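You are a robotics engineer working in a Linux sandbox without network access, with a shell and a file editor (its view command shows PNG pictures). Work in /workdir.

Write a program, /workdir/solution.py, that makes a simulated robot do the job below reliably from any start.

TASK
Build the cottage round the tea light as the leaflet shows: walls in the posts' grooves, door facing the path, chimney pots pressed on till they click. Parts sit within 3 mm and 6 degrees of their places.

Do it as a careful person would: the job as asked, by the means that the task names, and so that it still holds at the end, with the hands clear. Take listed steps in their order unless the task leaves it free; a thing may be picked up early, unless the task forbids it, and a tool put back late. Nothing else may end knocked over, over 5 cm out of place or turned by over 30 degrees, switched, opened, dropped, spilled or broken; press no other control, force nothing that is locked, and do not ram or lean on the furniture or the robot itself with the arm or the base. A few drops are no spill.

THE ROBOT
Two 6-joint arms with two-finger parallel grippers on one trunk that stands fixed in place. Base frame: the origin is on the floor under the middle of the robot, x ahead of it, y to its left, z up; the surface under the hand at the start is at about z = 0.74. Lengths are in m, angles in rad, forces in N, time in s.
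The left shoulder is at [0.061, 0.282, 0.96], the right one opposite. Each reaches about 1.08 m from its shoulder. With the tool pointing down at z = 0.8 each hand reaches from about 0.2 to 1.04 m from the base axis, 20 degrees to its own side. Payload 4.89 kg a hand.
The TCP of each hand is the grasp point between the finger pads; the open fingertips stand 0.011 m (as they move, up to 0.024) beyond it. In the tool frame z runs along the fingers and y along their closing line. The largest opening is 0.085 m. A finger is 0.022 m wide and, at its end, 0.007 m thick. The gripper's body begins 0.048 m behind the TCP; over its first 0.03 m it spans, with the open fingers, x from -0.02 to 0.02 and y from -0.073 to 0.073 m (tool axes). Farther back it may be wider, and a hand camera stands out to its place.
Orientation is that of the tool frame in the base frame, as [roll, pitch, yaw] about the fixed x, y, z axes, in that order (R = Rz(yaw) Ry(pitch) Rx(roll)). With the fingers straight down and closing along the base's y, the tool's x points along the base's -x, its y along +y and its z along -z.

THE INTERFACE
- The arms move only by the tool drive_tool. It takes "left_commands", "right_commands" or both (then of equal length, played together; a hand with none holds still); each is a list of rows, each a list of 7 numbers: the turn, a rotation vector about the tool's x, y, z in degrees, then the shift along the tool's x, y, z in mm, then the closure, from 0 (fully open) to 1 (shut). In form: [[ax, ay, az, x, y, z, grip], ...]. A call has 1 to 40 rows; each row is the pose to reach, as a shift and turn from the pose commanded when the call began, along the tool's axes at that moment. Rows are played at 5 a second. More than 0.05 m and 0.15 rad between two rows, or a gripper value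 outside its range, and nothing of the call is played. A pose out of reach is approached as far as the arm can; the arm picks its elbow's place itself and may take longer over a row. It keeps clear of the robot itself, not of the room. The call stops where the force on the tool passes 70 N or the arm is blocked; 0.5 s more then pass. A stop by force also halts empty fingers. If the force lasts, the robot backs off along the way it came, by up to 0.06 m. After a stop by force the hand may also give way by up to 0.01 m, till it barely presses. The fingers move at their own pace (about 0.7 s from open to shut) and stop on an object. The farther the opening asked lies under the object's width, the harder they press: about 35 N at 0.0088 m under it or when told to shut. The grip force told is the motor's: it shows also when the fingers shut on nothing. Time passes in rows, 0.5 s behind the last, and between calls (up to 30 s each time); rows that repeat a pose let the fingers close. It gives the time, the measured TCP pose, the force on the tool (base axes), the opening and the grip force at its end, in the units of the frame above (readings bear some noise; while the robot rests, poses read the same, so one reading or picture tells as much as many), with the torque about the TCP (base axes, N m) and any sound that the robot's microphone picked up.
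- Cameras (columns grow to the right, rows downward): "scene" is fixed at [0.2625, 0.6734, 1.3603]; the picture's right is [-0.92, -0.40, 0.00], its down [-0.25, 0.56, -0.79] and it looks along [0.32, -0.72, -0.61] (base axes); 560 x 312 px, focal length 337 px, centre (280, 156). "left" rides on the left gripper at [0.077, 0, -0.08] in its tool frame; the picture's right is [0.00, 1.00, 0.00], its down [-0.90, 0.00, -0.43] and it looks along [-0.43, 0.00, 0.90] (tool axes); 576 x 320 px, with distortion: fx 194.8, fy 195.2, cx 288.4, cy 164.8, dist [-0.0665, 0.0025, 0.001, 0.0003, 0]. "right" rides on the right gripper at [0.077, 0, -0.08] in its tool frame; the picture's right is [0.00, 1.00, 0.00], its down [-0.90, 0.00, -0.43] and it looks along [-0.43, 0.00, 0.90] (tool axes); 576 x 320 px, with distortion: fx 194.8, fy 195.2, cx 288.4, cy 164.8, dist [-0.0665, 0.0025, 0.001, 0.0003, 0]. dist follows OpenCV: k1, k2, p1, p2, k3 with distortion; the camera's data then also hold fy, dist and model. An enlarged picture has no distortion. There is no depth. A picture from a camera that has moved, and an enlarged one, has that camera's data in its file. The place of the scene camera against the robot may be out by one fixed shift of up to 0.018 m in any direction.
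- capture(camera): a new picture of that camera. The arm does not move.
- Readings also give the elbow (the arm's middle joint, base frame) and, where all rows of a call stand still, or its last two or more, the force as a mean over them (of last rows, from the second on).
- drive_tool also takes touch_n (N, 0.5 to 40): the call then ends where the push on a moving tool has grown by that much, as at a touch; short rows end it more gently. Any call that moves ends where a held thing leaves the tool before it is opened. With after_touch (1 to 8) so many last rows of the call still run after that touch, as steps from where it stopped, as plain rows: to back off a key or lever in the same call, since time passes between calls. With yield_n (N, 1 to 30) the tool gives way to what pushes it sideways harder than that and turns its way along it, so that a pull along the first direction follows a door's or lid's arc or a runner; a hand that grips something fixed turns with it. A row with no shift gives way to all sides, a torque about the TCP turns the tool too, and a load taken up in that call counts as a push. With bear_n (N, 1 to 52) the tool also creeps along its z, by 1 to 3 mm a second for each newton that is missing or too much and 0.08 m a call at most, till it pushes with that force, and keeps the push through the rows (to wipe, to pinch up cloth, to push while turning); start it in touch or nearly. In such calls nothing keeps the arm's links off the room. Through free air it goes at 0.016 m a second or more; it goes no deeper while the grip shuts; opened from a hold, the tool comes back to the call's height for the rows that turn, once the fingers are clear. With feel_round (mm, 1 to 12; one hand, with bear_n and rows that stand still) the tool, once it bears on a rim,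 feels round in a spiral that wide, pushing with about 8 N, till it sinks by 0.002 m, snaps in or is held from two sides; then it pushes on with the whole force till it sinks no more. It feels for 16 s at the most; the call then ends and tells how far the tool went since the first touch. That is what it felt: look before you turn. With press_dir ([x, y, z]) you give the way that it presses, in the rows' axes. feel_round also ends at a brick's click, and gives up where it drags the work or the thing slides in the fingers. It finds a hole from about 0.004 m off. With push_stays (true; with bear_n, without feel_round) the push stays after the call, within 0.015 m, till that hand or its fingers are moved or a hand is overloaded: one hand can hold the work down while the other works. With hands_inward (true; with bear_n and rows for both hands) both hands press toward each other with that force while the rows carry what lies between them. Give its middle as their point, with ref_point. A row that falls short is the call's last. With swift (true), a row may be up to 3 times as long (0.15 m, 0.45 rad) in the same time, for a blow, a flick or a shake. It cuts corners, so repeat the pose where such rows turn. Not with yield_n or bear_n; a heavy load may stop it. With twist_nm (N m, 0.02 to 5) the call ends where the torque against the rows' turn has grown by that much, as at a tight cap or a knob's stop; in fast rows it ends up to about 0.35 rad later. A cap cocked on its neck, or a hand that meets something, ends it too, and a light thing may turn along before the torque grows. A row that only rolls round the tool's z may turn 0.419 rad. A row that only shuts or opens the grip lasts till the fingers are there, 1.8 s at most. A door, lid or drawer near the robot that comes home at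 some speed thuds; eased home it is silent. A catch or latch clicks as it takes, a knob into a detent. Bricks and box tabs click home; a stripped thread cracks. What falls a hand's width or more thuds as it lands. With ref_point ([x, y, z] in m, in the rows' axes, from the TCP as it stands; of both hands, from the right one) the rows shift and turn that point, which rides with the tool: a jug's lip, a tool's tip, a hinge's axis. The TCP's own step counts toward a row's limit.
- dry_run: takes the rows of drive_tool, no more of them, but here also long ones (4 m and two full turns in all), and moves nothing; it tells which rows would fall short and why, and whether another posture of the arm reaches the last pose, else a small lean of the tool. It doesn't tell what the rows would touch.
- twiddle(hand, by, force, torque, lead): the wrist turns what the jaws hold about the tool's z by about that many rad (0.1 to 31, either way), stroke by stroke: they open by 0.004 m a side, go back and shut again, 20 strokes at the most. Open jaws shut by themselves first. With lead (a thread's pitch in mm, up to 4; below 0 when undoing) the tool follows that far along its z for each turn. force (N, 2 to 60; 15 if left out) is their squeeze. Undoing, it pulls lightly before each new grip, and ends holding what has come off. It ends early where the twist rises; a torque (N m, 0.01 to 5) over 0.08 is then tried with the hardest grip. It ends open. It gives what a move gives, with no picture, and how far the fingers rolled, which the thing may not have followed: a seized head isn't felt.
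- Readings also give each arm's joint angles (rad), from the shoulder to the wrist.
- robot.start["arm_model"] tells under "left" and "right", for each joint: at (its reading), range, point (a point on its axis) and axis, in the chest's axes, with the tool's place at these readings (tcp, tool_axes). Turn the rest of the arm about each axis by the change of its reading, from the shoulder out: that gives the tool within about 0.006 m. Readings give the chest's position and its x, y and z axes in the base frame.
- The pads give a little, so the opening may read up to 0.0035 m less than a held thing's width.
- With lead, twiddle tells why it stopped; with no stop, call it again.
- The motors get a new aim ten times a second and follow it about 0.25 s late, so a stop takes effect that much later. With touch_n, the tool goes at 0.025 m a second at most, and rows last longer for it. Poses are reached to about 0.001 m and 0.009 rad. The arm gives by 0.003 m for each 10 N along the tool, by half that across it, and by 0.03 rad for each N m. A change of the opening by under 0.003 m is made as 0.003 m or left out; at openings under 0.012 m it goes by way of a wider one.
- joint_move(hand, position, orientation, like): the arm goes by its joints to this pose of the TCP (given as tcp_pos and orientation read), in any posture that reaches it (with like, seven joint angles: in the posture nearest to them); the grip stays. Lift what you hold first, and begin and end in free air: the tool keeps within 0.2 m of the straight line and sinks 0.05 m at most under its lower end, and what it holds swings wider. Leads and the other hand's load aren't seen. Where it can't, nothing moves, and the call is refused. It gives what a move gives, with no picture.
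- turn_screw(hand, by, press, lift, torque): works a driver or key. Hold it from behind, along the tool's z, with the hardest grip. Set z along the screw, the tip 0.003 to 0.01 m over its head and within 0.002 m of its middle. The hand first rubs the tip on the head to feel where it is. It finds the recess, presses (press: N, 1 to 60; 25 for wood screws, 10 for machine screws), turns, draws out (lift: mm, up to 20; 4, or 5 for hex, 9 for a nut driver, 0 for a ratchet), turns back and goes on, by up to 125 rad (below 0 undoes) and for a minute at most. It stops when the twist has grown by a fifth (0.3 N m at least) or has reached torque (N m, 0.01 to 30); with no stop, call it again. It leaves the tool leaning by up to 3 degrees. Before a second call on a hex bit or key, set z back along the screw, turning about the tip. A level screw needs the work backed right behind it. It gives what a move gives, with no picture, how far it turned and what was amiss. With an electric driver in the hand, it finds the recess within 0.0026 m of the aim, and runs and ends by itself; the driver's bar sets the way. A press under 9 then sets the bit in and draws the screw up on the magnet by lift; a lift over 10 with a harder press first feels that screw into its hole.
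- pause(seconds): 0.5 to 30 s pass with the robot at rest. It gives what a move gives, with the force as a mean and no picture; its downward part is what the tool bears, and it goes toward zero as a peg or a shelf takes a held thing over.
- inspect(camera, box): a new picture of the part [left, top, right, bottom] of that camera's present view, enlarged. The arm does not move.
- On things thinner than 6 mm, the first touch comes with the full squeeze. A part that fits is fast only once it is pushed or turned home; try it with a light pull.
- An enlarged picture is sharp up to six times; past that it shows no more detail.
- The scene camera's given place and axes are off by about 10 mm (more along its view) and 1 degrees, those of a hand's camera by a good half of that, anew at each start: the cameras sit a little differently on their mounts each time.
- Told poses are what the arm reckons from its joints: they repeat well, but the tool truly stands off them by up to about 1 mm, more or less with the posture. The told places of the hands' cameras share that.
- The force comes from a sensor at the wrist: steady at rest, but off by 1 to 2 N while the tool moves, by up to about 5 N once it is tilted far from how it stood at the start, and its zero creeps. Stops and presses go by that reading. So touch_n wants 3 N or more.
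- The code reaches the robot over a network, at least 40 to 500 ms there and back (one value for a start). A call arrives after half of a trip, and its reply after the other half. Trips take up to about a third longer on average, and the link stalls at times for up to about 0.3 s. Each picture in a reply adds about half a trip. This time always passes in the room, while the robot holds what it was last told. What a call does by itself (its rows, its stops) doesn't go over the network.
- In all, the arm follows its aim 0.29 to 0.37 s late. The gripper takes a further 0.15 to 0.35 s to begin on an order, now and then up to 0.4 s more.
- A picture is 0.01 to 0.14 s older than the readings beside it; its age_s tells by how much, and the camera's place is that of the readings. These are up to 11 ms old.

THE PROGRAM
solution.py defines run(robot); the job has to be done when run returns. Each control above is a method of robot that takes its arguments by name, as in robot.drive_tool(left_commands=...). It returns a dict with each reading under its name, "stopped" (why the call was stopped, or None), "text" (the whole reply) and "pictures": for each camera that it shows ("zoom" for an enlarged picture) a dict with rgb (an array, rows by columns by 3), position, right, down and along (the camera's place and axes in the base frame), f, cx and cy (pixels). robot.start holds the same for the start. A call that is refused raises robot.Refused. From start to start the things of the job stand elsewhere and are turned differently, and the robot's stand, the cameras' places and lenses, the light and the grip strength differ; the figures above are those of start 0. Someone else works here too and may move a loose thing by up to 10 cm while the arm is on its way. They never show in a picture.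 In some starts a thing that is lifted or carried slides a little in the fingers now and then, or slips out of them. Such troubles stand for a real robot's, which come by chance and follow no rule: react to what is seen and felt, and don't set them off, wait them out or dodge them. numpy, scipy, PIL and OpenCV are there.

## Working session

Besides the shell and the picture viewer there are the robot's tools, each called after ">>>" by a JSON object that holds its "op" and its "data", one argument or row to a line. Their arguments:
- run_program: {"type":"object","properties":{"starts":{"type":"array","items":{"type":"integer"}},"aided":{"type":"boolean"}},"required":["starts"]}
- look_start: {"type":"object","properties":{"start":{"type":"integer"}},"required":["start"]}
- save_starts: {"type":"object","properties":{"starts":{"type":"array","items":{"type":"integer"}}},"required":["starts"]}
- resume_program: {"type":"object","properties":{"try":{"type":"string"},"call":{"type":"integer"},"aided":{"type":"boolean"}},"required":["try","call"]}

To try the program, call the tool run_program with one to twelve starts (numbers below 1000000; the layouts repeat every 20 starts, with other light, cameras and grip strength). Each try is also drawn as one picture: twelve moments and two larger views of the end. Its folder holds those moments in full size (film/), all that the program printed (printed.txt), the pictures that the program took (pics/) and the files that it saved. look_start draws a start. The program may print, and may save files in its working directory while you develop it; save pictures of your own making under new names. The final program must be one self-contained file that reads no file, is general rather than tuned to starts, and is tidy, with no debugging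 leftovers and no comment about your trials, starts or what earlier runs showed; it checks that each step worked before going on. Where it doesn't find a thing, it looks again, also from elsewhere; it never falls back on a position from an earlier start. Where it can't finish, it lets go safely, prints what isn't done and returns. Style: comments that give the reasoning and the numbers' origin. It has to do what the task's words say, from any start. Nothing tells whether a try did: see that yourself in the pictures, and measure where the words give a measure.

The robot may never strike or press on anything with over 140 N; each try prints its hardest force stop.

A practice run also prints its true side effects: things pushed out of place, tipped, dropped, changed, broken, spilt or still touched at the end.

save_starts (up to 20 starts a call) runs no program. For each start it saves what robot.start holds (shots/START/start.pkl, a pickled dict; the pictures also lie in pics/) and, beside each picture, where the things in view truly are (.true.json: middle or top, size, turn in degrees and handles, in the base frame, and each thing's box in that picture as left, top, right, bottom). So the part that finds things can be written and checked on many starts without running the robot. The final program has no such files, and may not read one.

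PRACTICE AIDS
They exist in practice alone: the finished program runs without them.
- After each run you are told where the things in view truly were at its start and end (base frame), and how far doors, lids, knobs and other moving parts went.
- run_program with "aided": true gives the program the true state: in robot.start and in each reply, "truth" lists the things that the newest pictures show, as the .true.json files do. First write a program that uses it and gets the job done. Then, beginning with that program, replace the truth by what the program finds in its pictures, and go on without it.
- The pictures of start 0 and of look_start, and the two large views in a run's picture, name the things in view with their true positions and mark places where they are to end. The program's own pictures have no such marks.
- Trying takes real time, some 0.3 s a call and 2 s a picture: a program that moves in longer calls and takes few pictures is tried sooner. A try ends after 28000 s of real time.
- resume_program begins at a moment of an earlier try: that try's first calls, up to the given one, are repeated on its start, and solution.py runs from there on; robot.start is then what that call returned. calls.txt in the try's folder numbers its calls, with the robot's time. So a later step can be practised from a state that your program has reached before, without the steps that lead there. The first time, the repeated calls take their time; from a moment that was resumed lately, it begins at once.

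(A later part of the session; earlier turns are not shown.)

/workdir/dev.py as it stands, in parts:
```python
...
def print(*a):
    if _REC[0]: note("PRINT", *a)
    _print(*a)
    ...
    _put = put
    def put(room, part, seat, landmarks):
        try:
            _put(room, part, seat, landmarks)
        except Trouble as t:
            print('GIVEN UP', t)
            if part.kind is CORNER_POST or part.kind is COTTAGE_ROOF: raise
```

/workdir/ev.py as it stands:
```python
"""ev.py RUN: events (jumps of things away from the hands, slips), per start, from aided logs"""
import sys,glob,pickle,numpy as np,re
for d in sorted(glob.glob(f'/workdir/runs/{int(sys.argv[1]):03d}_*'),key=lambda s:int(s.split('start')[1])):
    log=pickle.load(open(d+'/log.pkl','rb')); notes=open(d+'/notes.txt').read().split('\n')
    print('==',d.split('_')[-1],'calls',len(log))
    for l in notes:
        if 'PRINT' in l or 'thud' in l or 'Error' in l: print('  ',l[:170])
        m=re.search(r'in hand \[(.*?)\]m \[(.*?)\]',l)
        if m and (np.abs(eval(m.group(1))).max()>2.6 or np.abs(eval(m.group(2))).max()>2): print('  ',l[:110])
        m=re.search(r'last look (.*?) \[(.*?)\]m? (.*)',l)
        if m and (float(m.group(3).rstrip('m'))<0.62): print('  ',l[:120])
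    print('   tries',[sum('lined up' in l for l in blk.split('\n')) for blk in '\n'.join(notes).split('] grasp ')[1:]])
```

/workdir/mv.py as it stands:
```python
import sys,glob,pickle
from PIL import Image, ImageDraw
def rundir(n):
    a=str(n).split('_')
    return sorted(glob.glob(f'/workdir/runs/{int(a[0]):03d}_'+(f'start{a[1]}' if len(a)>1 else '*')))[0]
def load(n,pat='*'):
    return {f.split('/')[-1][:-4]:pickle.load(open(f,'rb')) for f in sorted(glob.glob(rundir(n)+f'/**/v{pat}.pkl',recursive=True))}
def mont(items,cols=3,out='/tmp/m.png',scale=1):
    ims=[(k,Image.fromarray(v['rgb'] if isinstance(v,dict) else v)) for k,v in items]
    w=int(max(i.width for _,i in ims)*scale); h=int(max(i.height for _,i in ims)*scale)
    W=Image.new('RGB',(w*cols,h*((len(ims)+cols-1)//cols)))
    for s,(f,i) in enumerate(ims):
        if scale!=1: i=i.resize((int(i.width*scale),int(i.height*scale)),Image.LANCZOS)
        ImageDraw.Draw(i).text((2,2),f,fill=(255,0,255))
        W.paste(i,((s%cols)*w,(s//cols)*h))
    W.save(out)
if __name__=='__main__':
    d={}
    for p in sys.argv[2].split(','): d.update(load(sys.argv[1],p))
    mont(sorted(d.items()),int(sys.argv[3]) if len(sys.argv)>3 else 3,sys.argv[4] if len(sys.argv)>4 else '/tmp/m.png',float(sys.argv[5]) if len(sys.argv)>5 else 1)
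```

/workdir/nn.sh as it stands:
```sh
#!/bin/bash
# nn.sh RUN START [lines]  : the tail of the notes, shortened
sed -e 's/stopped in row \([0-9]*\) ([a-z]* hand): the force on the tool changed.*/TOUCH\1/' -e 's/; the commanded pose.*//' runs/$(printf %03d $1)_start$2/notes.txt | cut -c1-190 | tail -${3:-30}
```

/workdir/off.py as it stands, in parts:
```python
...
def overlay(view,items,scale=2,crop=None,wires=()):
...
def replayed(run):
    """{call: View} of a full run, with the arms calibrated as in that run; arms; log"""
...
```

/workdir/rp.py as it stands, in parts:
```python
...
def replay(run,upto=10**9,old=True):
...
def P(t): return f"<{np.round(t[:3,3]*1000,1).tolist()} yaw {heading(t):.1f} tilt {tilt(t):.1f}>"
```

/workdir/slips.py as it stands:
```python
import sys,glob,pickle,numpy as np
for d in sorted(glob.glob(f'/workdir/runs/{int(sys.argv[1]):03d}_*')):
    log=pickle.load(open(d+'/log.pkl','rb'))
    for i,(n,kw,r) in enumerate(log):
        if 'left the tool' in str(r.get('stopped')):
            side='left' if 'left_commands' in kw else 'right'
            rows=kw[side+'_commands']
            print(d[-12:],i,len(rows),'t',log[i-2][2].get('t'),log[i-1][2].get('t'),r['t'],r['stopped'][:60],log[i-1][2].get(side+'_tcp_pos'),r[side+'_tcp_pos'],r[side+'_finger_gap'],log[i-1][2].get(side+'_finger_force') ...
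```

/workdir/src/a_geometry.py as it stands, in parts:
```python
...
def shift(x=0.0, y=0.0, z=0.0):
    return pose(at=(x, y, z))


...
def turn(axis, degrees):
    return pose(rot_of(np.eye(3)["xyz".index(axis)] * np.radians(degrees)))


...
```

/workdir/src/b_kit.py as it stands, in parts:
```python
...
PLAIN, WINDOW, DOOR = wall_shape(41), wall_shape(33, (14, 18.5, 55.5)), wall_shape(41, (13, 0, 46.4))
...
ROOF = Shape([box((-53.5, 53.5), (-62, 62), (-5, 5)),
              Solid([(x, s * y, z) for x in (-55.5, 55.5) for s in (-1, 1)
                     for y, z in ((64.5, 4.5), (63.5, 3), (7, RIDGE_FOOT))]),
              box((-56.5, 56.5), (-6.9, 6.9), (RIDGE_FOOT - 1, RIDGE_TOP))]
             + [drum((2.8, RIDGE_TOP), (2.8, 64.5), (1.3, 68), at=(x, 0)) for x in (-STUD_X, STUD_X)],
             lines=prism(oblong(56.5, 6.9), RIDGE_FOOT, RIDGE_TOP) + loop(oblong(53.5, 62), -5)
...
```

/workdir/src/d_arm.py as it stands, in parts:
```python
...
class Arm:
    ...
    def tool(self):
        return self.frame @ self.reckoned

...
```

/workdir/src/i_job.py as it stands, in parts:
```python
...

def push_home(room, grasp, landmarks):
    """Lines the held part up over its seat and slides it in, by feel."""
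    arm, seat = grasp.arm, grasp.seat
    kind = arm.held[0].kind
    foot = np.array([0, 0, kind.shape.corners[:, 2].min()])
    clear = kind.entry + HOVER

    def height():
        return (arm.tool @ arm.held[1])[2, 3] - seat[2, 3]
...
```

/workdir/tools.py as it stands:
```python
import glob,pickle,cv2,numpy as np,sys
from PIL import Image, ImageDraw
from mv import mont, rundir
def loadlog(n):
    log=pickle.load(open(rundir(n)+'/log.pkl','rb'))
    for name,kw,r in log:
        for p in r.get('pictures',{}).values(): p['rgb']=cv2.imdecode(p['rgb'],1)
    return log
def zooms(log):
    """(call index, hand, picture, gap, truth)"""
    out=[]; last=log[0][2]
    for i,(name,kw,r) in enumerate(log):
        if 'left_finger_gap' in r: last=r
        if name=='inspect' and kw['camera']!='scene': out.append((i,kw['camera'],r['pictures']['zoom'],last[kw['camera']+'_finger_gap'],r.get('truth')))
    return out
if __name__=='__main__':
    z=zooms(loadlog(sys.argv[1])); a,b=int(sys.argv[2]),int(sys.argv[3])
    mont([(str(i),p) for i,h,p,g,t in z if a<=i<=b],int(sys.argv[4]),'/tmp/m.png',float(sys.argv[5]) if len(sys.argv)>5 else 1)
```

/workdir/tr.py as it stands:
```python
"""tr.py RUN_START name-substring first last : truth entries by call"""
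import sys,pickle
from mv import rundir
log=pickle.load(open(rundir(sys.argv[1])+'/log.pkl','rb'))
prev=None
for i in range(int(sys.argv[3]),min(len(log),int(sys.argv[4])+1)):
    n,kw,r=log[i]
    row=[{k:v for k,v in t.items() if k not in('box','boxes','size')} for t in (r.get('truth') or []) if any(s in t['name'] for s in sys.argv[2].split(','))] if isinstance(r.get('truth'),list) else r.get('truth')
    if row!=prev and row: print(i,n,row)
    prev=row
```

>>> {"op": "run_program", "data": {
  "starts": [7,8,11,10],
  "aided": true
}}

```text
start 7: the program ran to its end; ended at 591 s after 351 calls; force stops 0; side effects: none; picture: runs/014_start7/film.png
truly, at the start (base frame, m): battery tea light middle [0.739, -0.236, 0.769], turned -76.0 degrees; grooved corner post middle [0.73, -0.18, 0.796], turned -90.0 degrees; grooved corner post middle [0.788, -0.18, 0.796], turned 0.0 degrees; grooved corner post middle [0.846, -0.18, 0.796], turned -180.0 degrees; grooved corner post middle [0.904, -0.18, 0.796], turned -90.0 degrees; plain wall middle [0.865, 0.118, 0.788], turned -90.0 degrees; window wall middle [0.71, 0.118, 0.788], turned -90.0 degrees; window wall middle [0.93, 0.118, 0.788], turned -90.0 degrees; door wall middle [0.785, 0.118, 0.788], turned -90.0 degrees; cottage roof middle [0.778, 0.289, 0.787], turned 140.0 degrees; fir tree middle [0.742, -0.31, 0.786], turned -50.0 degrees; chimney pot middle [0.65, -0.275, 0.751], turned -8.0 degrees; chimney pot middle [0.67, -0.314, 0.762], turned 140.0 degrees; red plug middle [0.696, -0.568, 0.747], turned -1.0 degrees; cottage base middle [0.82, -0.04, 0.761], turned -90.0 degrees; cottage project board middle [0.82, -0.04, 0.751], turned -90.0 degrees
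truly, at the end (base frame, m): battery tea light middle [0.845, -0.039, 0.784], turned -92.0 degrees; grooved corner post middle [0.807, -0.086, 0.799], turned 0.0 degrees; grooved corner post middle [0.808, 0.006, 0.799], turned -89.0 degrees; grooved corner post middle [0.884, -0.085, 0.799], turned 90.0 degrees; grooved corner post middle [0.884, 0.007, 0.799], turned 180.0 degrees; plain wall middle [0.884, -0.038, 0.803], turned -90.0 degrees; window wall middle [0.845, -0.085, 0.803], turned 1.0 degrees; window wall middle [0.846, 0.006, 0.803], turned 0.0 degrees; door wall middle [0.808, -0.04, 0.803], turned -90.0 degrees; cottage roof middle [0.846, -0.039, 0.871], turned 90.0 degrees; fir tree middle [0.751, -0.085, 0.791], turned -39.0 degrees; chimney pot middle [0.89, -0.039, 0.909], turned 5.0 degrees; chimney pot middle [0.802, -0.039, 0.909], turned 135.0 degrees; cottage base middle [0.819, -0.039, 0.761], turned -90.0 degrees; cottage project board middle [0.82, -0.04, 0.751], turned -90.0 degrees; folded blue t-shirt middle [0.78, 0.501, 0.771], turned -89.0 degrees
The cottage is built.
calls 351 t 591 cpu 44

start 8: the program ran to its end; ended at 902 s after 471 calls; force stops 0; side effects: none; picture: runs/014_start8/film.png
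truly, at the start (base frame, m): battery tea light middle [0.616, -0.162, 0.769], turned 135.0 degrees; grooved corner post middle [0.63, -0.08, 0.796], turned -90.0 degrees; grooved corner post middle [0.688, -0.08, 0.796], turned 0.0 degrees; grooved corner post middle [0.746, -0.08, 0.796], turned -180.0 degrees; grooved corner post middle [0.804, -0.08, 0.796], turned -90.0 degrees; plain wall middle [0.765, 0.218, 0.788], turned -90.0 degrees; window wall middle [0.61, 0.218, 0.788], turned -90.0 degrees; window wall middle [0.83, 0.218, 0.788], turned -90.0 degrees; door wall middle [0.685, 0.218, 0.788], turned -90.0 degrees; cottage roof middle [0.762, 0.367, 0.787], turned 28.0 degrees; fir tree middle [0.828, -0.148, 0.786], turned 40.0 degrees; chimney pot middle [0.519, -0.14, 0.751], turned -99.0 degrees; chimney pot middle [0.638, -0.335, 0.751], turned -97.0 degrees; folded blue t-shirt middle [0.68, 0.6, 0.771], turned -89.0 degrees; folded blue t-shirt middle [0.69, 0.604, 0.75], turned -91.0 degrees; cottage base middle [0.72, 0.06, 0.761], turned -90.0 degrees
truly, at the end (base frame, m): battery tea light middle [0.745, 0.061, 0.784], turned 136.0 degrees; grooved corner post middle [0.707, 0.014, 0.799], turned 1.0 degrees; grooved corner post middle [0.707, 0.106, 0.799], turned -90.0 degrees; grooved corner post middle [0.783, 0.014, 0.799], turned 90.0 degrees; grooved corner post middle [0.783, 0.106, 0.799], turned -180.0 degrees; plain wall middle [0.782, 0.06, 0.803], turned -89.0 degrees; window wall middle [0.745, 0.014, 0.803], turned 0.0 degrees; window wall middle [0.745, 0.106, 0.803], turned 0.0 degrees; door wall middle [0.706, 0.059, 0.803], turned -90.0 degrees; cottage roof middle [0.744, 0.06, 0.871], turned 90.0 degrees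; fir tree middle [0.651, 0.014, 0.791], turned 41.0 degrees; chimney pot middle [0.788, 0.06, 0.909], turned -96.0 degrees; chimney pot middle [0.7, 0.059, 0.909], turned -136.0 degrees; cottage base middle [0.719, 0.06, 0.761], turned -90.0 degrees; cottage project board middle [0.72, 0.06, 0.751], turned -90.0 degrees; red plug middle [0.596, -0.469, 0.747], turned -1.0 degrees
the window wall does not go into its place; trying again
The cottage is built.
calls 471 t 902 cpu 69

start 11: the program ran to its end; ended at 610 s after 365 calls; force stops 0; side effects: none; picture: runs/014_start11/film.png
truly, at the start (base frame, m): battery tea light middle [0.844, -0.355, 0.769], turned -98.0 degrees; grooved corner post middle [0.68, -0.23, 0.796], turned -90.0 degrees; grooved corner post middle [0.738, -0.23, 0.796], turned 0.0 degrees; grooved corner post middle [0.796, -0.23, 0.796], turned -180.0 degrees; grooved corner post middle [0.854, -0.23, 0.796], turned -90.0 degrees; plain wall middle [0.815, 0.068, 0.788], turned -90.0 degrees; window wall middle [0.66, 0.068, 0.788], turned -90.0 degrees; window wall middle [0.88, 0.068, 0.788], turned -90.0 degrees; door wall middle [0.735, 0.068, 0.788], turned -90.0 degrees; cottage roof middle [0.759, 0.243, 0.787], turned -144.0 degrees; fir tree middle [0.54, -0.179, 0.751], turned 171.0 degrees; chimney pot middle [0.757, -0.336, 0.762], turned 45.0 degrees; chimney pot middle [0.593, -0.434, 0.749], turned -106.0 degrees; folded blue t-shirt middle [0.73, 0.45, 0.771], turned -89.0 degrees; folded blue t-shirt middle [0.74, 0.454, 0.75], turned -91.0 degrees; red plug middle [0.646, -0.619, 0.747], turned -1.0 degrees
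truly, at the end (base frame, m): battery tea light middle [0.795, -0.091, 0.784], turned -97.0 degrees; grooved corner post middle [0.758, -0.137, 0.799], turned 0.0 degrees; grooved corner post middle [0.757, -0.045, 0.799], turned -90.0 degrees; grooved corner post middle [0.834, -0.136, 0.799], turned 90.0 degrees; grooved corner post middle [0.833, -0.045, 0.799], turned -180.0 degrees; plain wall middle [0.833, -0.091, 0.803], turned -90.0 degrees; window wall middle [0.796, -0.136, 0.803], turned 0.0 degrees; window wall middle [0.796, -0.045, 0.803], turned 0.0 degrees; door wall middle [0.757, -0.091, 0.803], turned -90.0 degrees; cottage roof middle [0.796, -0.091, 0.871], turned -90.0 degrees; fir tree middle [0.702, -0.137, 0.791], turned -90.0 degrees; chimney pot middle [0.752, -0.091, 0.909], turned 45.0 degrees; chimney pot middle [0.84, -0.091, 0.909], turned 178.0 degrees; cottage base middle [0.769, -0.091, 0.761], turned -90.0 degrees; cottage project board middle [0.77, -0.09, 0.751], turned -90.0 degrees; red plug middle [0.646, -0.619, 0.747], turned -1.0 degrees
The cottage is built.
calls 365 t 610 cpu 49

start 10: the program ran to its end; ended at 751 s after 407 calls; force stops 0; side effects: none; picture: runs/014_start10/film.png
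truly, at the start (base frame, m): battery tea light middle [0.819, -0.266, 0.769], turned 118.0 degrees; grooved corner post middle [0.63, -0.13, 0.796], turned -90.0 degrees; grooved corner post middle [0.688, -0.13, 0.796], turned 0.0 degrees; grooved corner post middle [0.746, -0.13, 0.796], turned -180.0 degrees; grooved corner post middle [0.804, -0.13, 0.796], turned -90.0 degrees; plain wall middle [0.765, 0.168, 0.788], turned -90.0 degrees; window wall middle [0.61, 0.168, 0.788], turned -90.0 degrees; window wall middle [0.83, 0.168, 0.788], turned -90.0 degrees; door wall middle [0.685, 0.168, 0.788], turned -90.0 degrees; cottage roof middle [0.713, 0.29, 0.787], turned 93.0 degrees; fir tree middle [0.579, -0.227, 0.786], turned -42.0 degrees; chimney pot middle [0.697, -0.255, 0.762], turned 178.0 degrees; chimney pot middle [0.841, 0.031, 0.762], turned -82.0 degrees; folded blue t-shirt middle [0.68, 0.55, 0.771], turned -89.0 degrees; folded blue t-shirt middle [0.69, 0.554, 0.75], turned -91.0 degrees; cottage base middle [0.72, 0.01, 0.761], turned -90.0 degrees
truly, at the end (base frame, m): battery tea light middle [0.745, 0.009, 0.784], turned 91.0 degrees; grooved corner post middle [0.707, -0.037, 0.799], turned 0.0 degrees; grooved corner post middle [0.707, 0.055, 0.799], turned -91.0 degrees; grooved corner post middle [0.783, -0.037, 0.799], turned 90.0 degrees; grooved corner post middle [0.784, 0.055, 0.799], turned 180.0 degrees; plain wall middle [0.783, 0.009, 0.803], turned -90.0 degrees; window wall middle [0.745, -0.038, 0.803], turned 0.0 degrees; window wall middle [0.746, 0.055, 0.803], turned 0.0 degrees; door wall middle [0.707, 0.009, 0.803], turned -90.0 degrees; cottage roof middle [0.745, 0.009, 0.871], turned 89.0 degrees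; fir tree middle [0.651, -0.037, 0.791], turned -30.0 degrees; chimney pot middle [0.789, 0.008, 0.909], turned 176.0 degrees; chimney pot middle [0.701, 0.01, 0.909], turned -84.0 degrees; cottage base middle [0.719, 0.009, 0.761], turned -90.0 degrees; cottage project board middle [0.72, 0.01, 0.751], turned -90.0 degrees; red plug middle [0.596, -0.519, 0.747], turned -1.0 degrees
the tea light has moved; trying again
the roof slipped out of the fingers; trying again
the fingers met something on their way down to the roof; trying again
The cottage is built.
calls 407 t 751 cpu 86
```

```bash
cd /workdir; python3 ev.py 14; python3 slips.py 14; grep -hE "press|on pot" runs/014_start*/notes.txt | cut -c1-100; ./nn.sh 14 8 400 | grep -B48 -A12 "does not go" | cut -c1-120
```

```text
== start7 calls 352
   [199 343s] in hand [0.27, 0.78, 7.26]m [0.22, -0.6, 0.32] 0.80 [0.18, 0.05, 0.29]m
   [287 494s] in hand [-0.23, 2.76, -0.29]m [0.23, 0.32, -0.07] 0.68 [0.11, 0.02, 0.14]m
   [337 570s] in hand [-0.6, 2.3, 1.15]m [-1.23, 3.66, 0.36] 0.76 [0.15, 0.05, 0.22]m
   [349 585s] PRINT The cottage is built.
   tries [1, 1, 1, 1, 1, 1, 1, 1, 1, 1, 1, 1, 1]
== start8 calls 472
   [268 490s] PRINT the window wall does not go into its place; trying again
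   [311 598s] in hand [-2.19, -0.98, 3.59]m [-0.43, -0.11, -0.52] 0.68 [0.11, 0.08, 0.15]m
   [320 611s] in hand [-0.93, 0.9, 3.18]m [-0.05, 0.0, 0.02] 0.70 [0.11, 0.08, 0.15]m
   [325 618s] in hand [-0.87, 1.01, 2.91]m [0.11, 0.09, -0.03] 0.69 [0.11, 0.08, 0.15]m
   [413 792s] in hand [0.26, 1.15, -4.45]m [-0.26, -3.82, 0.05] 0.66 [0.1, 0.03, 0.11]m
   [457 876s] in hand [-0.38, 1.39, 1.07]m [1.02, 3.13, -0.28] 0.73 [0.14, 0.06, 0.18]m
   [469 895s] PRINT The cottage is built.
   tries [1, 1, 1, 1, 1, 1, 9, 3, 1, 1, 1, 1, 1, 1]
== start10 calls 408
   [79 188s] PRINT the tea light has moved; trying again
   [250 471s] in hand [-0.93, -0.74, 11.09]m [-0.05, -0.78, -0.17] 0.73 [0.17, 0.05, 0.25]m
   [286 536s] PRINT the roof slipped out of the fingers; trying again
   [297 556s] last look roof [1.76, 2.41, -1.01, 5.45, 2.14, 5.53]m 0.53
   [300 562s] PRINT the fingers met something on their way down to the roof; trying again
   [397 733s] in hand [-1.42, -1.73, 2.47]m [0.68, 3.26, -0.19] 0.69 [0.14, 0.06, 0.2]m
   [405 745s] PRINT The cottage is built.
   tries [0, 1, 1, 1, 1, 1, 1, 1, 1, 1, 0, 0, 1, 1, 1, 1]
== start11 calls 366
   [302 512s] in hand [-0.87, 0.97, 1.85]m [-0.79, 2.81, -0.52] 0.81 [0.08, 0.07, 0.12]m
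   [362 600s] PRINT The cottage is built.
   tries [1, 1, 1, 2, 1, 1, 1, 1, 1, 1, 1, 1, 2]
/014_start10 286 12 t 531.9 533.8 536.2 stopped in row 7 (left hand): the held thing left the tool;  [0.7134, 0.2908, 0.8504] [0.7056, 0.0911, 0.9496] 0.0 21.0 None
[352 658s] press [0.3, 0.1, -0.2]m [-0.4, -0.4, 7.1] None
[353 659s] press [0.2, 0.2, -0.5]m [0.2, -0.7, 13.3] None
[354 661s] press [0.2, 0.2, -2.7]m [0.6, -1.1, 17.5] snap
[378 701s] press [-0.1, 0.0, -0.2]m [-0.6, -0.2, 7.9] None
[379 703s] press [0.1, -0.2, -0.5]m [-1.8, 0.3, 15.2] None
[380 704s] press [-0.2, -0.1, -3.7]m [-0.1, -0.7, 16.9] snap
[307 520s] press [0.2, -0.7, -0.3]m [0.2, 0.3, 8.3] None
[308 522s] press [0.2, -1.0, -1.6]m [-0.2, 0.6, 13.0] snap
[329 554s] press [0.1, 0.1, -0.2]m [-1.9, -0.9, 8.2] None
[330 555s] press [0.4, 0.2, -0.5]m [-3.4, -1.6, 15.8] None
[331 557s] press [0.4, 0.2, -1.9]m [-3.8, -0.9, 20.4] snap
[294 506s] press [1.0, 0.2, -0.3]m [0.2, -0.4, 8.9] None
[295 507s] press [0.8, 0.3, -0.6]m [-0.2, -0.3, 15.2] None
[296 509s] press [1.1, 0.2, -4.0]m [0.4, -0.7, 17.0] snap
[320 545s] press [0.0, 0.0, -0.2]m [-1.1, -0.8, 7.2] None
[321 546s] press [0.1, 0.1, -0.4]m [-1.8, -0.9, 14.7] None
[322 548s] press [-0.0, 0.4, -3.6]m [-1.8, -1.6, 15.6] snap
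[419 805s] press [-0.2, -0.0, -0.2]m [0.3, -0.3, 7.0] None
[420 807s] press [-0.4, -0.1, -0.4]m [0.6, -0.1, 13.2] None
[421 809s] press [0.0, -0.2, -1.6]m [0.3, -0.8, 18.2] snap
[441 847s] press [-0.2, -0.0, -0.2]m [-0.1, -0.2, 7.1] None
[442 849s] press [-0.2, -0.1, -3.7]m [0.4, -0.2, 8.4] snap
[183 362s] grasp window wall left 0.77 26.0m 0.0m [0.28, -0.28, -90.02] [0.0, 0.0, -1.3]
[186 368s] last look window wall [0.31, 0.14, -0.05, 0.95, 4.61, 0.74]m 0.91
[189 375s] gripped 4.0m 4.0m [-0.99, -0.06, -0.68]m [-0.3, 0.3, 0.8]
[193 382s] anchor [0.29, -1.41, 1.27]m 0.65
[193 382s] anchor [-1.02, -3.94, 1.74]m 0.68
[193 382s] in hand [-1.02, 0.29, 1.43]m [0.1, 0.1, 0.57] 0.81 [0.22, 0.04, 0.24]m
[196 388s] lined up [0.0, 0.0, 0.08] [-0.02, 0.54, 0.15]
[197 390s] sink 71.0m 75.9m [-0.6, -0.1, 1.3] [-0.01, -0.07, 0.02] TOUCH6
[200 392s] anchor [0.19, -3.24, 0.88]m 0.44
[200 392s] anchor [-1.69, -4.72, 2.45]m 0.68
[200 392s] in hand [1.1, 1.55, -0.15]m [0.08, -0.07, -0.05] 0.84 [0.19, 0.04, 0.24]m
[205 401s] lined up [0.0, 0.0, 0.08] [0.2, 0.19, 0.2]
[206 403s] sink 71.0m 77.2m [-0.6, 0.1, 1.0] [-0.02, -0.1, 0.02] TOUCH4
[209 404s] anchor [-0.04, 1.29, 1.06]m 0.48
[209 404s] anchor [-0.49, -3.76, 1.48]m 0.66
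[209 404s] in hand [-0.57, -1.0, 0.22]m [1.49, 1.17, -0.12] 0.63 [0.24, 0.03, 0.31]m
[212 411s] lined up [0.0, 0.0, 0.08] [0.11, 0.4, -0.17]
[213 412s] sink 71.0m 78.0m [-0.5, -0.0, 1.4] [-0.02, -0.03, 0.02] TOUCH4
[216 414s] anchor [0.44, -1.64, -0.19]m 0.52
[216 414s] anchor [-1.72, -4.78, 2.48]m 0.65
[216 414s] in hand [1.66, -0.88, -1.03]m [-1.46, -0.44, -0.04] 0.64 [0.23, 0.03, 0.26]m
[221 424s] lined up [0.0, -0.0, 0.08] [-0.35, -0.24, 0.01]
[222 425s] sink 71.0m 78.7m [-0.0, 0.1, 2.0] [0.0, 0.01, 0.02] TOUCH4
[225 427s] anchor [0.29, 1.23, 0.54]m 0.55
[225 427s] anchor [-1.22, -4.45, 2.09]m 0.68
[225 427s] in hand [-0.92, 0.81, 2.5]m [0.4, 0.34, 0.87] 0.60 [0.24, 0.07, 0.3]m
[230 436s] lined up [0.0, 0.0, 0.08] [0.69, -0.38, 0.26]
[231 438s] sink 71.0m 77.0m [-0.4, 0.6, 0.9] [-0.08, -0.02, 0.0] TOUCH4
[234 439s] anchor [0.41, 0.3, 0.02]m 0.53
[234 439s] anchor [-1.63, -4.68, 2.47]m 0.68
[234 439s] in hand [0.76, -0.67, -0.43]m [0.18, 0.35, -0.57] 0.63 [0.26, 0.03, 0.3]m
[239 449s] lined up [-0.0, -0.0, 0.08] [0.31, -0.21, 0.05]
[240 450s] sink 71.0m 77.8m [-0.2, 0.2, 1.1] [-0.04, -0.01, 0.0] TOUCH3
[243 452s] anchor [0.5, 0.39, 0.16]m 0.50
[243 452s] anchor [-1.65, -4.6, 2.43]m 0.66
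[243 452s] in hand [-0.0, -0.47, -0.89]m [1.13, 0.78, -0.16] 0.63 [0.22, 0.03, 0.27]m
[248 462s] lined up [0.0, 0.0, 0.08] [0.34, -0.39, -0.24]
[249 463s] sink 71.0m 78.8m [-0.0, 0.3, 1.5] [-0.04, -0.04, 0.0] TOUCH3
[252 464s] anchor [0.0, 0.0, 0.0] 0.37
[252 464s] anchor [-1.46, -4.46, 2.31]m 0.68
[252 464s] in hand [0.6, -0.64, -0.14]m [-0.09, 1.49, 0.05] 0.64 [0.24, 0.03, 0.25]m
[257 474s] lined up [0.0, 0.0, 0.08] [0.45, -0.12, -0.08]
[258 476s] sink 71.0m 79.0m [-0.4, 0.3, 1.0] [-0.03, -0.07, 0.0] TOUCH4
[261 477s] anchor [0.0, 0.0, 0.0] 0.36
[261 477s] anchor [-1.55, -4.43, 2.39]m 0.68
[261 477s] in hand [0.58, -0.11, -0.83]m [0.3, 1.54, -0.15] 0.61 [0.23, 0.03, 0.25]m
[266 486s] lined up [0.0, -0.0, 0.08] [-0.06, 0.3, 0.1]
[267 488s] sink 71.0m 79.8m [-0.0, 0.3, 2.0] [-0.03, -0.04, 0.0] TOUCH4
[268 490s] PRINT the window wall does not go into its place; trying again
[280 516s] study window wall <[-159.6, 250.4, -16.0] yaw -90.9 tilt 88.5> 0.61 [18, 4]
[282 524s] study window wall <[-105.3, 282.1, -12.9] yaw 178.7 tilt 90.0> 0.88 [159, 19]
[282 524s] stage window wall left 15.99 85.0m <[-68.0, 280.0, -13.0] yaw -90.0 tilt 90.0>
[285 540s] last look window wall [-0.06, -0.13, -0.32, -2.88, -0.9, -0.9]m 0.90
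[288 546s] gripped 66.5m 66.0m [0.09, 0.39, 0.09]m [-0.9, 1.0, 3.4]
[301 574s] study window wall <[-68.8, 280.5, -12.4] yaw 89.7 tilt 90.1> 0.91 [115, 17]
[301 574s] grasp window wall left 11.96 85.0m 28.0m [-0.11, -45.0, -0.26] [-34.67, 35.47, 83.71]
[304 581s] last look window wall [-0.83, 0.08, -0.92, 0.02, -0.66, -0.37]m 0.85
[307 588s] gripped 66.5m 66.0m [0.5, -0.64, -0.62]m [3.8, 0.7, 3.7]
[311 598s] anchor [1.03, 0.85, 2.4]m 0.65
[311 598s] anchor [-1.4, -4.1, 2.11]m 0.71
[311 598s] in hand [-2.19, -0.98, 3.59]m [-0.43, -0.11, -0.52] 0.68 [0.11, 0.08, 0.15]m
```

```bash
cd /workdir && ./nn.sh 14 10 400 | grep -B6 -A8 -E "has moved|slipped|met some" | cut -c1-150; python3 tr.py 14_10 light 1 110 | cut -c1-150 | head -20
```

```text
[56 107s] stage chimney pot left 0.98 40.0m <[-105.0, 280.0, -15.0] yaw -15.0 tilt 0.0>
[59 143s] last look chimney pot [0.09, -0.05, -0.13, -1.64, -7.43, -0.0]m 0.76
[62 148s] gripped 17.9m 18.0m [0.47, 0.19, -0.11]m [-0.0, -0.6, -0.3]
[75 176s] study chimney pot <[-104.0, 280.3, -14.3] yaw 0.0 tilt 0.1> 0.84 [91, -5]
[75 176s] grasp tea light right 6.9m 59.0m 0.0m [-0.0, 0.0, 9.84] [0.0, 0.0, 15.0]
[79 188s] last look tea light [-0.34, -5.06, 0.11, -0.92, 3.83, 0.0]m 44.7m
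[79 188s] PRINT the tea light has moved; trying again
[85 196s] study tea light <[67.3, -182.8, -14.6] yaw 116.1 tilt 0.5> 0.90 [101, -91]
[85 196s] grasp tea light right 0.35 59.0m 0.0m [-0.0, -0.0, 86.13] [0.0, 0.0, 60.0]
[88 205s] last look tea light [-0.24, 0.3, -0.15, -6.36, -0.09, -0.0]m 0.83
[91 211s] gripped 36.5m 37.0m [-0.22, 0.27, -0.13]m [0.4, 0.3, 0.4]
[95 217s] anchor [0.11, 0.1, 0.55]m 0.94
[95 217s] anchor [-0.06, -0.66, -0.13]m 0.93
[95 217s] in hand [-1.03, -0.93, -0.44]m [-0.05, -0.39, -0.0] 0.74 [0.06, 0.02, 0.08]m
[98 222s] lined up [-0.11, 0.22, 9.04]m [-0.61, -0.64, -0.04]
--
[278 519s] anchor [0.38, 1.3, 0.4]m 0.84
[278 519s] anchor [-0.23, -1.55, 1.04]m 0.81
[278 519s] sits door wall [-0.16, -0.05, -0.21]m [0.16, -0.28, 0.09] 0.86
[278 519s] grasp roof left 19.7m 36.0m 0.0m [0.0, -0.0, 2.94] [0.0, 0.0, -0.0]m
[281 526s] last look roof [-0.28, 0.16, 0.08, 1.36, 0.36, -0.55]m 0.91
[284 532s] gripped 14.1m 14.0m [-0.34, 0.63, -0.67]m [0.9, -0.5, 0.6]
[286 536s] PRINT the roof slipped out of the fingers; trying again
[292 542s] study roof <[-3.4, 144.6, -18.4] yaw 1.9 tilt 4.5> 0.75 [47, -2]
[292 542s] grasp roof right 1.78 36.0m 0.0m [3.35, -3.02, 1.96] [0.0, 0.0, 0.0]
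[297 556s] last look roof [1.76, 2.41, -1.01, 5.45, 2.14, 5.53]m 0.53
[299 560s] touched 11.3m [-0.3, 0.2, 1.3]
[300 562s] PRINT the fingers met something on their way down to the roof; trying again
[308 575s] study roof <[-8.6, 144.2, -7.7] yaw 1.8 tilt 5.7> 0.72 [57, -27]
[310 582s] study roof <[-12.6, 144.3, 0.8] yaw 1.9 tilt 6.4> 0.85 [154, -19]
[310 582s] grasp roof left 2.14 36.0m 0.0m [4.07, -19.09, 1.57] [0.0, -14.0, 0.0]
[313 594s] last look roof [-0.28, 0.3, 0.3, 6.15, -1.91, 0.99]m 0.84
[316 600s] gripped 14.1m 14.0m [-0.42, 0.19, 0.52]m [-0.4, -0.9, 1.8]
[320 605s] anchor [-0.4, 0.43, -0.18]m 0.87
[320 605s] anchor [-0.0, -0.52, 0.77]m 0.88
[320 605s] in hand [0.39, -0.1, -0.19]m [-0.07, 0.02, 0.02] 0.80 [0.05, 0.05, 0.15]m
1 drive_tool [{'name': 'battery tea light', 'centre': [0.819, -0.266, 0.769], 'yaw': 118.0, 'tilt': 0, 'foot_top_z': [0.751, 0.788]}]
78 drive_tool [{'name': 'battery tea light', 'centre': [0.788, -0.172, 0.769], 'yaw': 118.0, 'tilt': 0, 'foot_top_z': [0.751, 0.788]}]
91 drive_tool [{'name': 'battery tea light', 'centre': [0.787, -0.172, 0.77], 'yaw': 118.0, 'tilt': 0, 'foot_top_z': [0.751, 0.788]}]
92 drive_tool [{'name': 'battery tea light', 'centre': [0.787, -0.172, 0.794], 'yaw': 118.0, 'tilt': 0, 'foot_top_z': [0.776, 0.813]}]
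93 drive_tool [{'name': 'battery tea light', 'centre': [0.747, 0.011, 0.803], 'yaw': 92.0, 'tilt': 1, 'foot_top_z': [0.784, 0.822]}]
96 drive_tool [{'name': 'battery tea light', 'centre': [0.746, 0.01, 0.792], 'yaw': 92.0, 'tilt': 1, 'foot_top_z': [0.774, 0.811]}]
97 drive_tool [{'name': 'battery tea light', 'centre': [0.747, 0.009, 0.793], 'yaw': 92.0, 'tilt': 1, 'foot_top_z': [0.774, 0.812]}]
98 drive_tool [{'name': 'battery tea light', 'centre': [0.746, 0.01, 0.793], 'yaw': 92.0, 'tilt': 1, 'foot_top_z': [0.774, 0.812]}]
99 drive_tool [{'name': 'battery tea light', 'centre': [0.746, 0.01, 0.786], 'yaw': 92.0, 'tilt': 1, 'foot_top_z': [0.767, 0.805]}]
100 drive_tool [{'name': 'battery tea light', 'centre': [0.746, 0.01, 0.785], 'yaw': 92.0, 'tilt': 1, 'foot_top_z': [0.766, 0.804]}]
101 drive_tool [{'name': 'battery tea light', 'centre': [0.746, 0.01, 0.784], 'yaw': 91.0, 'tilt': 0, 'foot_top_z': [0.766, 0.803]}]
```

```bash
cd /workdir && sed -n 50,70p off.py; ./nn.sh 14 8 400 | grep -E "\] post|sits" | cut -c1-120 | head -30; python3 tr.py 14_8 post,window 183 230 | python3 -c "
import sys
for l in sys.stdin:
    i,n,r=l.split(' ',2); r=eval(r); print(i,[(t['centre'],t['yaw'],t['tilt']) for t in r if t['centre'][1]<0.13])" | head -12
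```

```text
    import os
    log=loadlog(run); z=zooms(log); arms={h:FakeArm(log[0][2],h) for h in('left','right')}
    views={i:View(p,arms[h],g) for i,h,p,g,t in z}
    from mv import rundir
    c=rundir(run)+'/cal.pkl'
    if os.path.exists(c):
        for h,d in pickle.load(open(c,'rb')).items(): arms[h].__dict__.update(d)
    else:
        v=list(views.values())
        arms['left'].frame=inverse(spot_base(v[0],0.74)); calibrate(v[1:5])
        arms['right'].frame=arms['left'].frame; calibrate(v[7:11])
        pickle.dump({h:a.__dict__ for h,a in arms.items()},open(c,'wb'))
    return views,arms,log
[27 60s] post <[-90.1, -139.8, -3.4] yaw -90.0 tilt 0.0> [5, -14, 4, 23] 0.87
[27 60s] post <[-31.5, -139.8, -3.6] yaw 0.3 tilt 0.0> [53, 8, -37, 7] 0.91
[29 64s] post <[26.1, -139.5, -3.6] yaw -180.0 tilt 0.0> [-13, 4, 24, 8] 0.82
[29 64s] post <[84.6, -139.6, -3.6] yaw -89.6 tilt 0.0> [34, -12, 30, 75] 0.93
[76 160s] sits tea light [0.31, 0.51, 0.88]m [-0.02, 0.39, 0.0] 0.87
[98 200s] sits post [-0.52, 0.1, -0.39]m [-0.04, -0.12, -0.27] 0.84
[117 236s] sits post [0.46, -0.08, 0.27]m [0.15, -0.01, -0.1] 0.79
[136 273s] sits post [-0.03, -0.15, -0.4]m [0.05, -0.02, 0.09] 0.86
[157 310s] sits post [-0.35, 0.73, 0.03]m [0.21, 0.1, -0.09] 0.84
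[161 320s] post <[64.6, 46.0, 0.0] yaw 179.5 tilt 0.0> 0.85
[161 320s] post <[64.9, -46.4, 0.0] yaw 90.1 tilt 0.0> 0.88
[161 320s] post <[-11.9, 45.7, 0.0] yaw -90.2 tilt 0.0> 0.82
[161 320s] post <[-12.5, -44.7, 0.0] yaw 1.6 tilt 0.0> 0.45
[181 358s] sits plain wall [0.34, -0.09, -0.17]m [0.27, 0.05, 0.05] 0.97
[183 362s] post <[64.8, 45.9, 0.0] yaw 179.2 tilt 0.0> 0.86
[183 362s] post <[65.0, -46.7, 0.0] yaw 90.7 tilt 0.0> 0.92
[183 362s] post <[-11.8, 45.8, 0.0] yaw -90.4 tilt 0.0> 0.84
[183 362s] post <[-12.8, -44.4, 0.0] yaw 3.3 tilt 0.0> 0.44
[332 631s] sits window wall [-0.54, -0.3, 0.66]m [0.01, -0.12, 1.28] 0.89
[334 636s] post <[64.6, 45.9, 0.0] yaw 179.3 tilt 0.0> 0.94
[334 636s] post <[65.3, -46.9, 0.0] yaw 89.9 tilt 0.0> 0.81
[334 636s] post <[-11.9, 45.8, 0.0] yaw -89.3 tilt 0.0> 0.78
[334 636s] post <[-11.5, -46.8, 0.0] yaw 1.3 tilt 0.0> 0.83
[356 682s] sits window wall [0.14, 0.49, -0.27]m [0.76, -0.1, 0.03] 0.95
[358 686s] post <[64.6, 46.0, 0.0] yaw -179.9 tilt 0.0> 0.77
[358 686s] post <[65.4, -46.8, 0.0] yaw 89.6 tilt 0.0> 0.78
[358 686s] post <[-11.9, 45.8, 0.0] yaw -89.6 tilt 0.0> 0.85
[358 686s] post <[-11.5, -46.9, 0.0] yaw 0.8 tilt 0.0> 0.82
[380 727s] sits door wall [0.5, -0.12, -0.27]m [0.18, -0.01, -0.0] 0.95
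[401 764s] sits roof [0.09, -0.19, 0.31]m [-0.09, -0.1, 0.06] 0.78
183 [([0.707, 0.014, 0.799], 0.0, 0), ([0.707, 0.107, 0.799], -90.0, 0), ([0.783, 0.015, 0.799], 90.0, 0), ([0.783, 0.107, 0.799], 179.0, 0)]
190 [([0.707, 0.014, 0.799], 0.0, 0), ([0.707, 0.107, 0.799], -90.0, 0), ([0.783, 0.015, 0.799], 90.0, 0), ([0.783, 0.107, 0.799], 179.0, 0)]
191 [([0.707, 0.014, 0.799], 0.0, 0), ([0.707, 0.107, 0.799], -90.0, 0), ([0.783, 0.015, 0.799], 90.0, 0), ([0.783, 0.107, 0.799], 179.0, 0), ([0.747, 0.014, 0.889], -2.0, 0)]
192 [([0.707, 0.014, 0.799], 0.0, 0), ([0.707, 0.107, 0.799], -90.0, 0), ([0.783, 0.015, 0.799], 90.0, 0), ([0.783, 0.107, 0.799], 179.0, 0), ([0.747, 0.014, 0.889], -2.0, 0)]
193 [([0.707, 0.014, 0.799], 0.0, 0), ([0.707, 0.107, 0.799], -90.0, 0), ([0.783, 0.015, 0.799], 90.0, 0), ([0.783, 0.107, 0.799], 179.0, 0), ([0.747, 0.014, 0.889], -2.0, 0)]
194 [([0.707, 0.014, 0.799], 0.0, 0), ([0.707, 0.107, 0.799], -90.0, 0), ([0.783, 0.015, 0.799], 90.0, 0), ([0.783, 0.107, 0.799], 179.0, 0), ([0.746, 0.015, 0.881], -1.0, 1)]
195 [([0.707, 0.014, 0.799], 0.0, 0), ([0.707, 0.107, 0.799], -90.0, 0), ([0.783, 0.015, 0.799], 90.0, 0), ([0.783, 0.107, 0.799], 179.0, 0), ([0.745, 0.015, 0.881], -1.0, 0)]
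196 [([0.707, 0.014, 0.799], 0.0, 0), ([0.707, 0.107, 0.799], -90.0, 0), ([0.783, 0.015, 0.799], 90.0, 0), ([0.783, 0.107, 0.799], 179.0, 0), ([0.746, 0.015, 0.881], -1.0, 0)]
197 [([0.707, 0.014, 0.799], 0.0, 0), ([0.707, 0.107, 0.799], -90.0, 0), ([0.783, 0.015, 0.799], 90.0, 0), ([0.783, 0.107, 0.799], 179.0, 0), ([0.746, 0.015, 0.879], -1.0, 0)]
198 [([0.707, 0.014, 0.799], 0.0, 0), ([0.707, 0.107, 0.799], -90.0, 0), ([0.783, 0.015, 0.799], 90.0, 0), ([0.783, 0.107, 0.799], 179.0, 0), ([0.746, 0.015, 0.889], -1.0, 0)]
199 [([0.707, 0.014, 0.799], 0.0, 0), ([0.707, 0.107, 0.799], -90.0, 0), ([0.783, 0.015, 0.799], 90.0, 0), ([0.783, 0.107, 0.799], 179.0, 0), ([0.746, 0.015, 0.889], -1.0, 0)]
201 [([0.707, 0.014, 0.799], 0.0, 0), ([0.707, 0.107, 0.799], -90.0, 0), ([0.783, 0.015, 0.799], 90.0, 0), ([0.783, 0.107, 0.799], 179.0, 0), ([0.746, 0.017, 0.88], -1.0, 1)]
```

```bash
cd /workdir && cat > v1.py <<'E'
from rp import *
ims=[]
for upto in (193,200):
    room,fr,ns=replay('14_8',upto)
    L=fr['push_home']; arm=L['arm']
    V,arms,log=replayed('14_8')
    for c in (upto-1,upto):
        v=V[c]
        ims.append(overlay(v,list(L['landmarks'])+[(WINDOW,arm.tool@arm.held[1])],scale=1.3))
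im=np.vstack([np.hstack(ims[:2]),np.hstack(ims[2:])]); cv2.imwrite('/tmp/m.png',im[...,::-1])
E
python3 v1.py
```

```text
stopped at 194 Stop()
stopped at 201 Stop()
```

View /tmp/m.png

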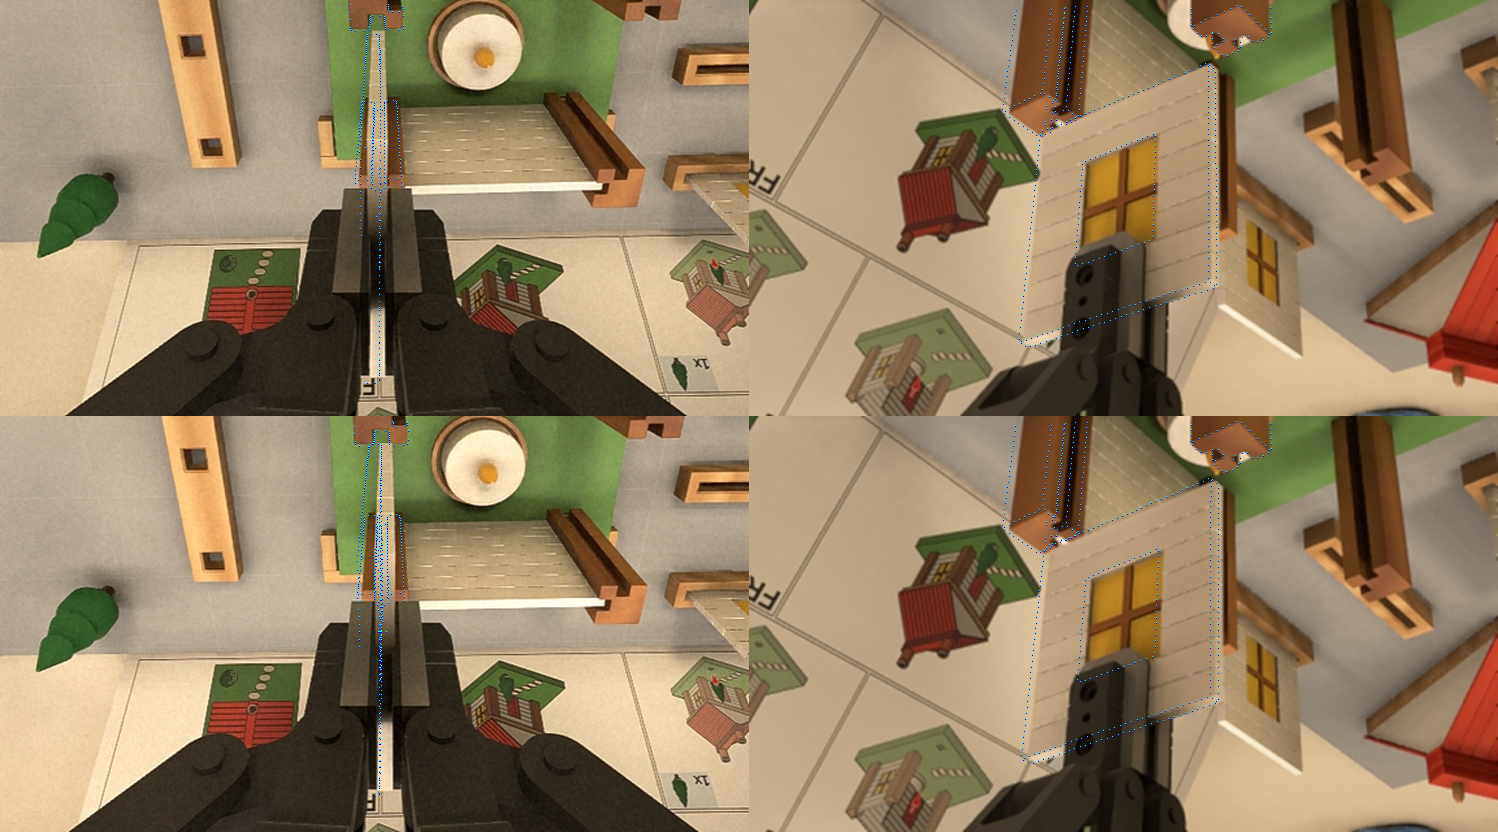

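```bash
cd /workdir && cat > v2.py <<'E'
from rp import *
room,fr,ns=replay('14_10',292)
V,arms,log=replayed('14_10')
true=shift(-.0126,.1443,.0008)@turn('z',1.9)
cs=[c for c in V if 287<c<=292]; print(cs)
part=[p for p in room.parts if p.kind.name=='roof'][0]; print(P(part.pose))
ims=[overlay(V[c],[(ROOF,part.pose)],scale=1.2) for c in cs[-2:]]
cv2.imwrite('/tmp/m.png',np.hstack(ims)[...,::-1])
E
python3 v2.py
```

```text
the tea light has moved; trying again
the roof slipped out of the fingers; trying again
stopped at 293 Stop()
[288, 290, 292]
<[-3.4, 144.6, -18.4] yaw 1.9 tilt 4.5>
```

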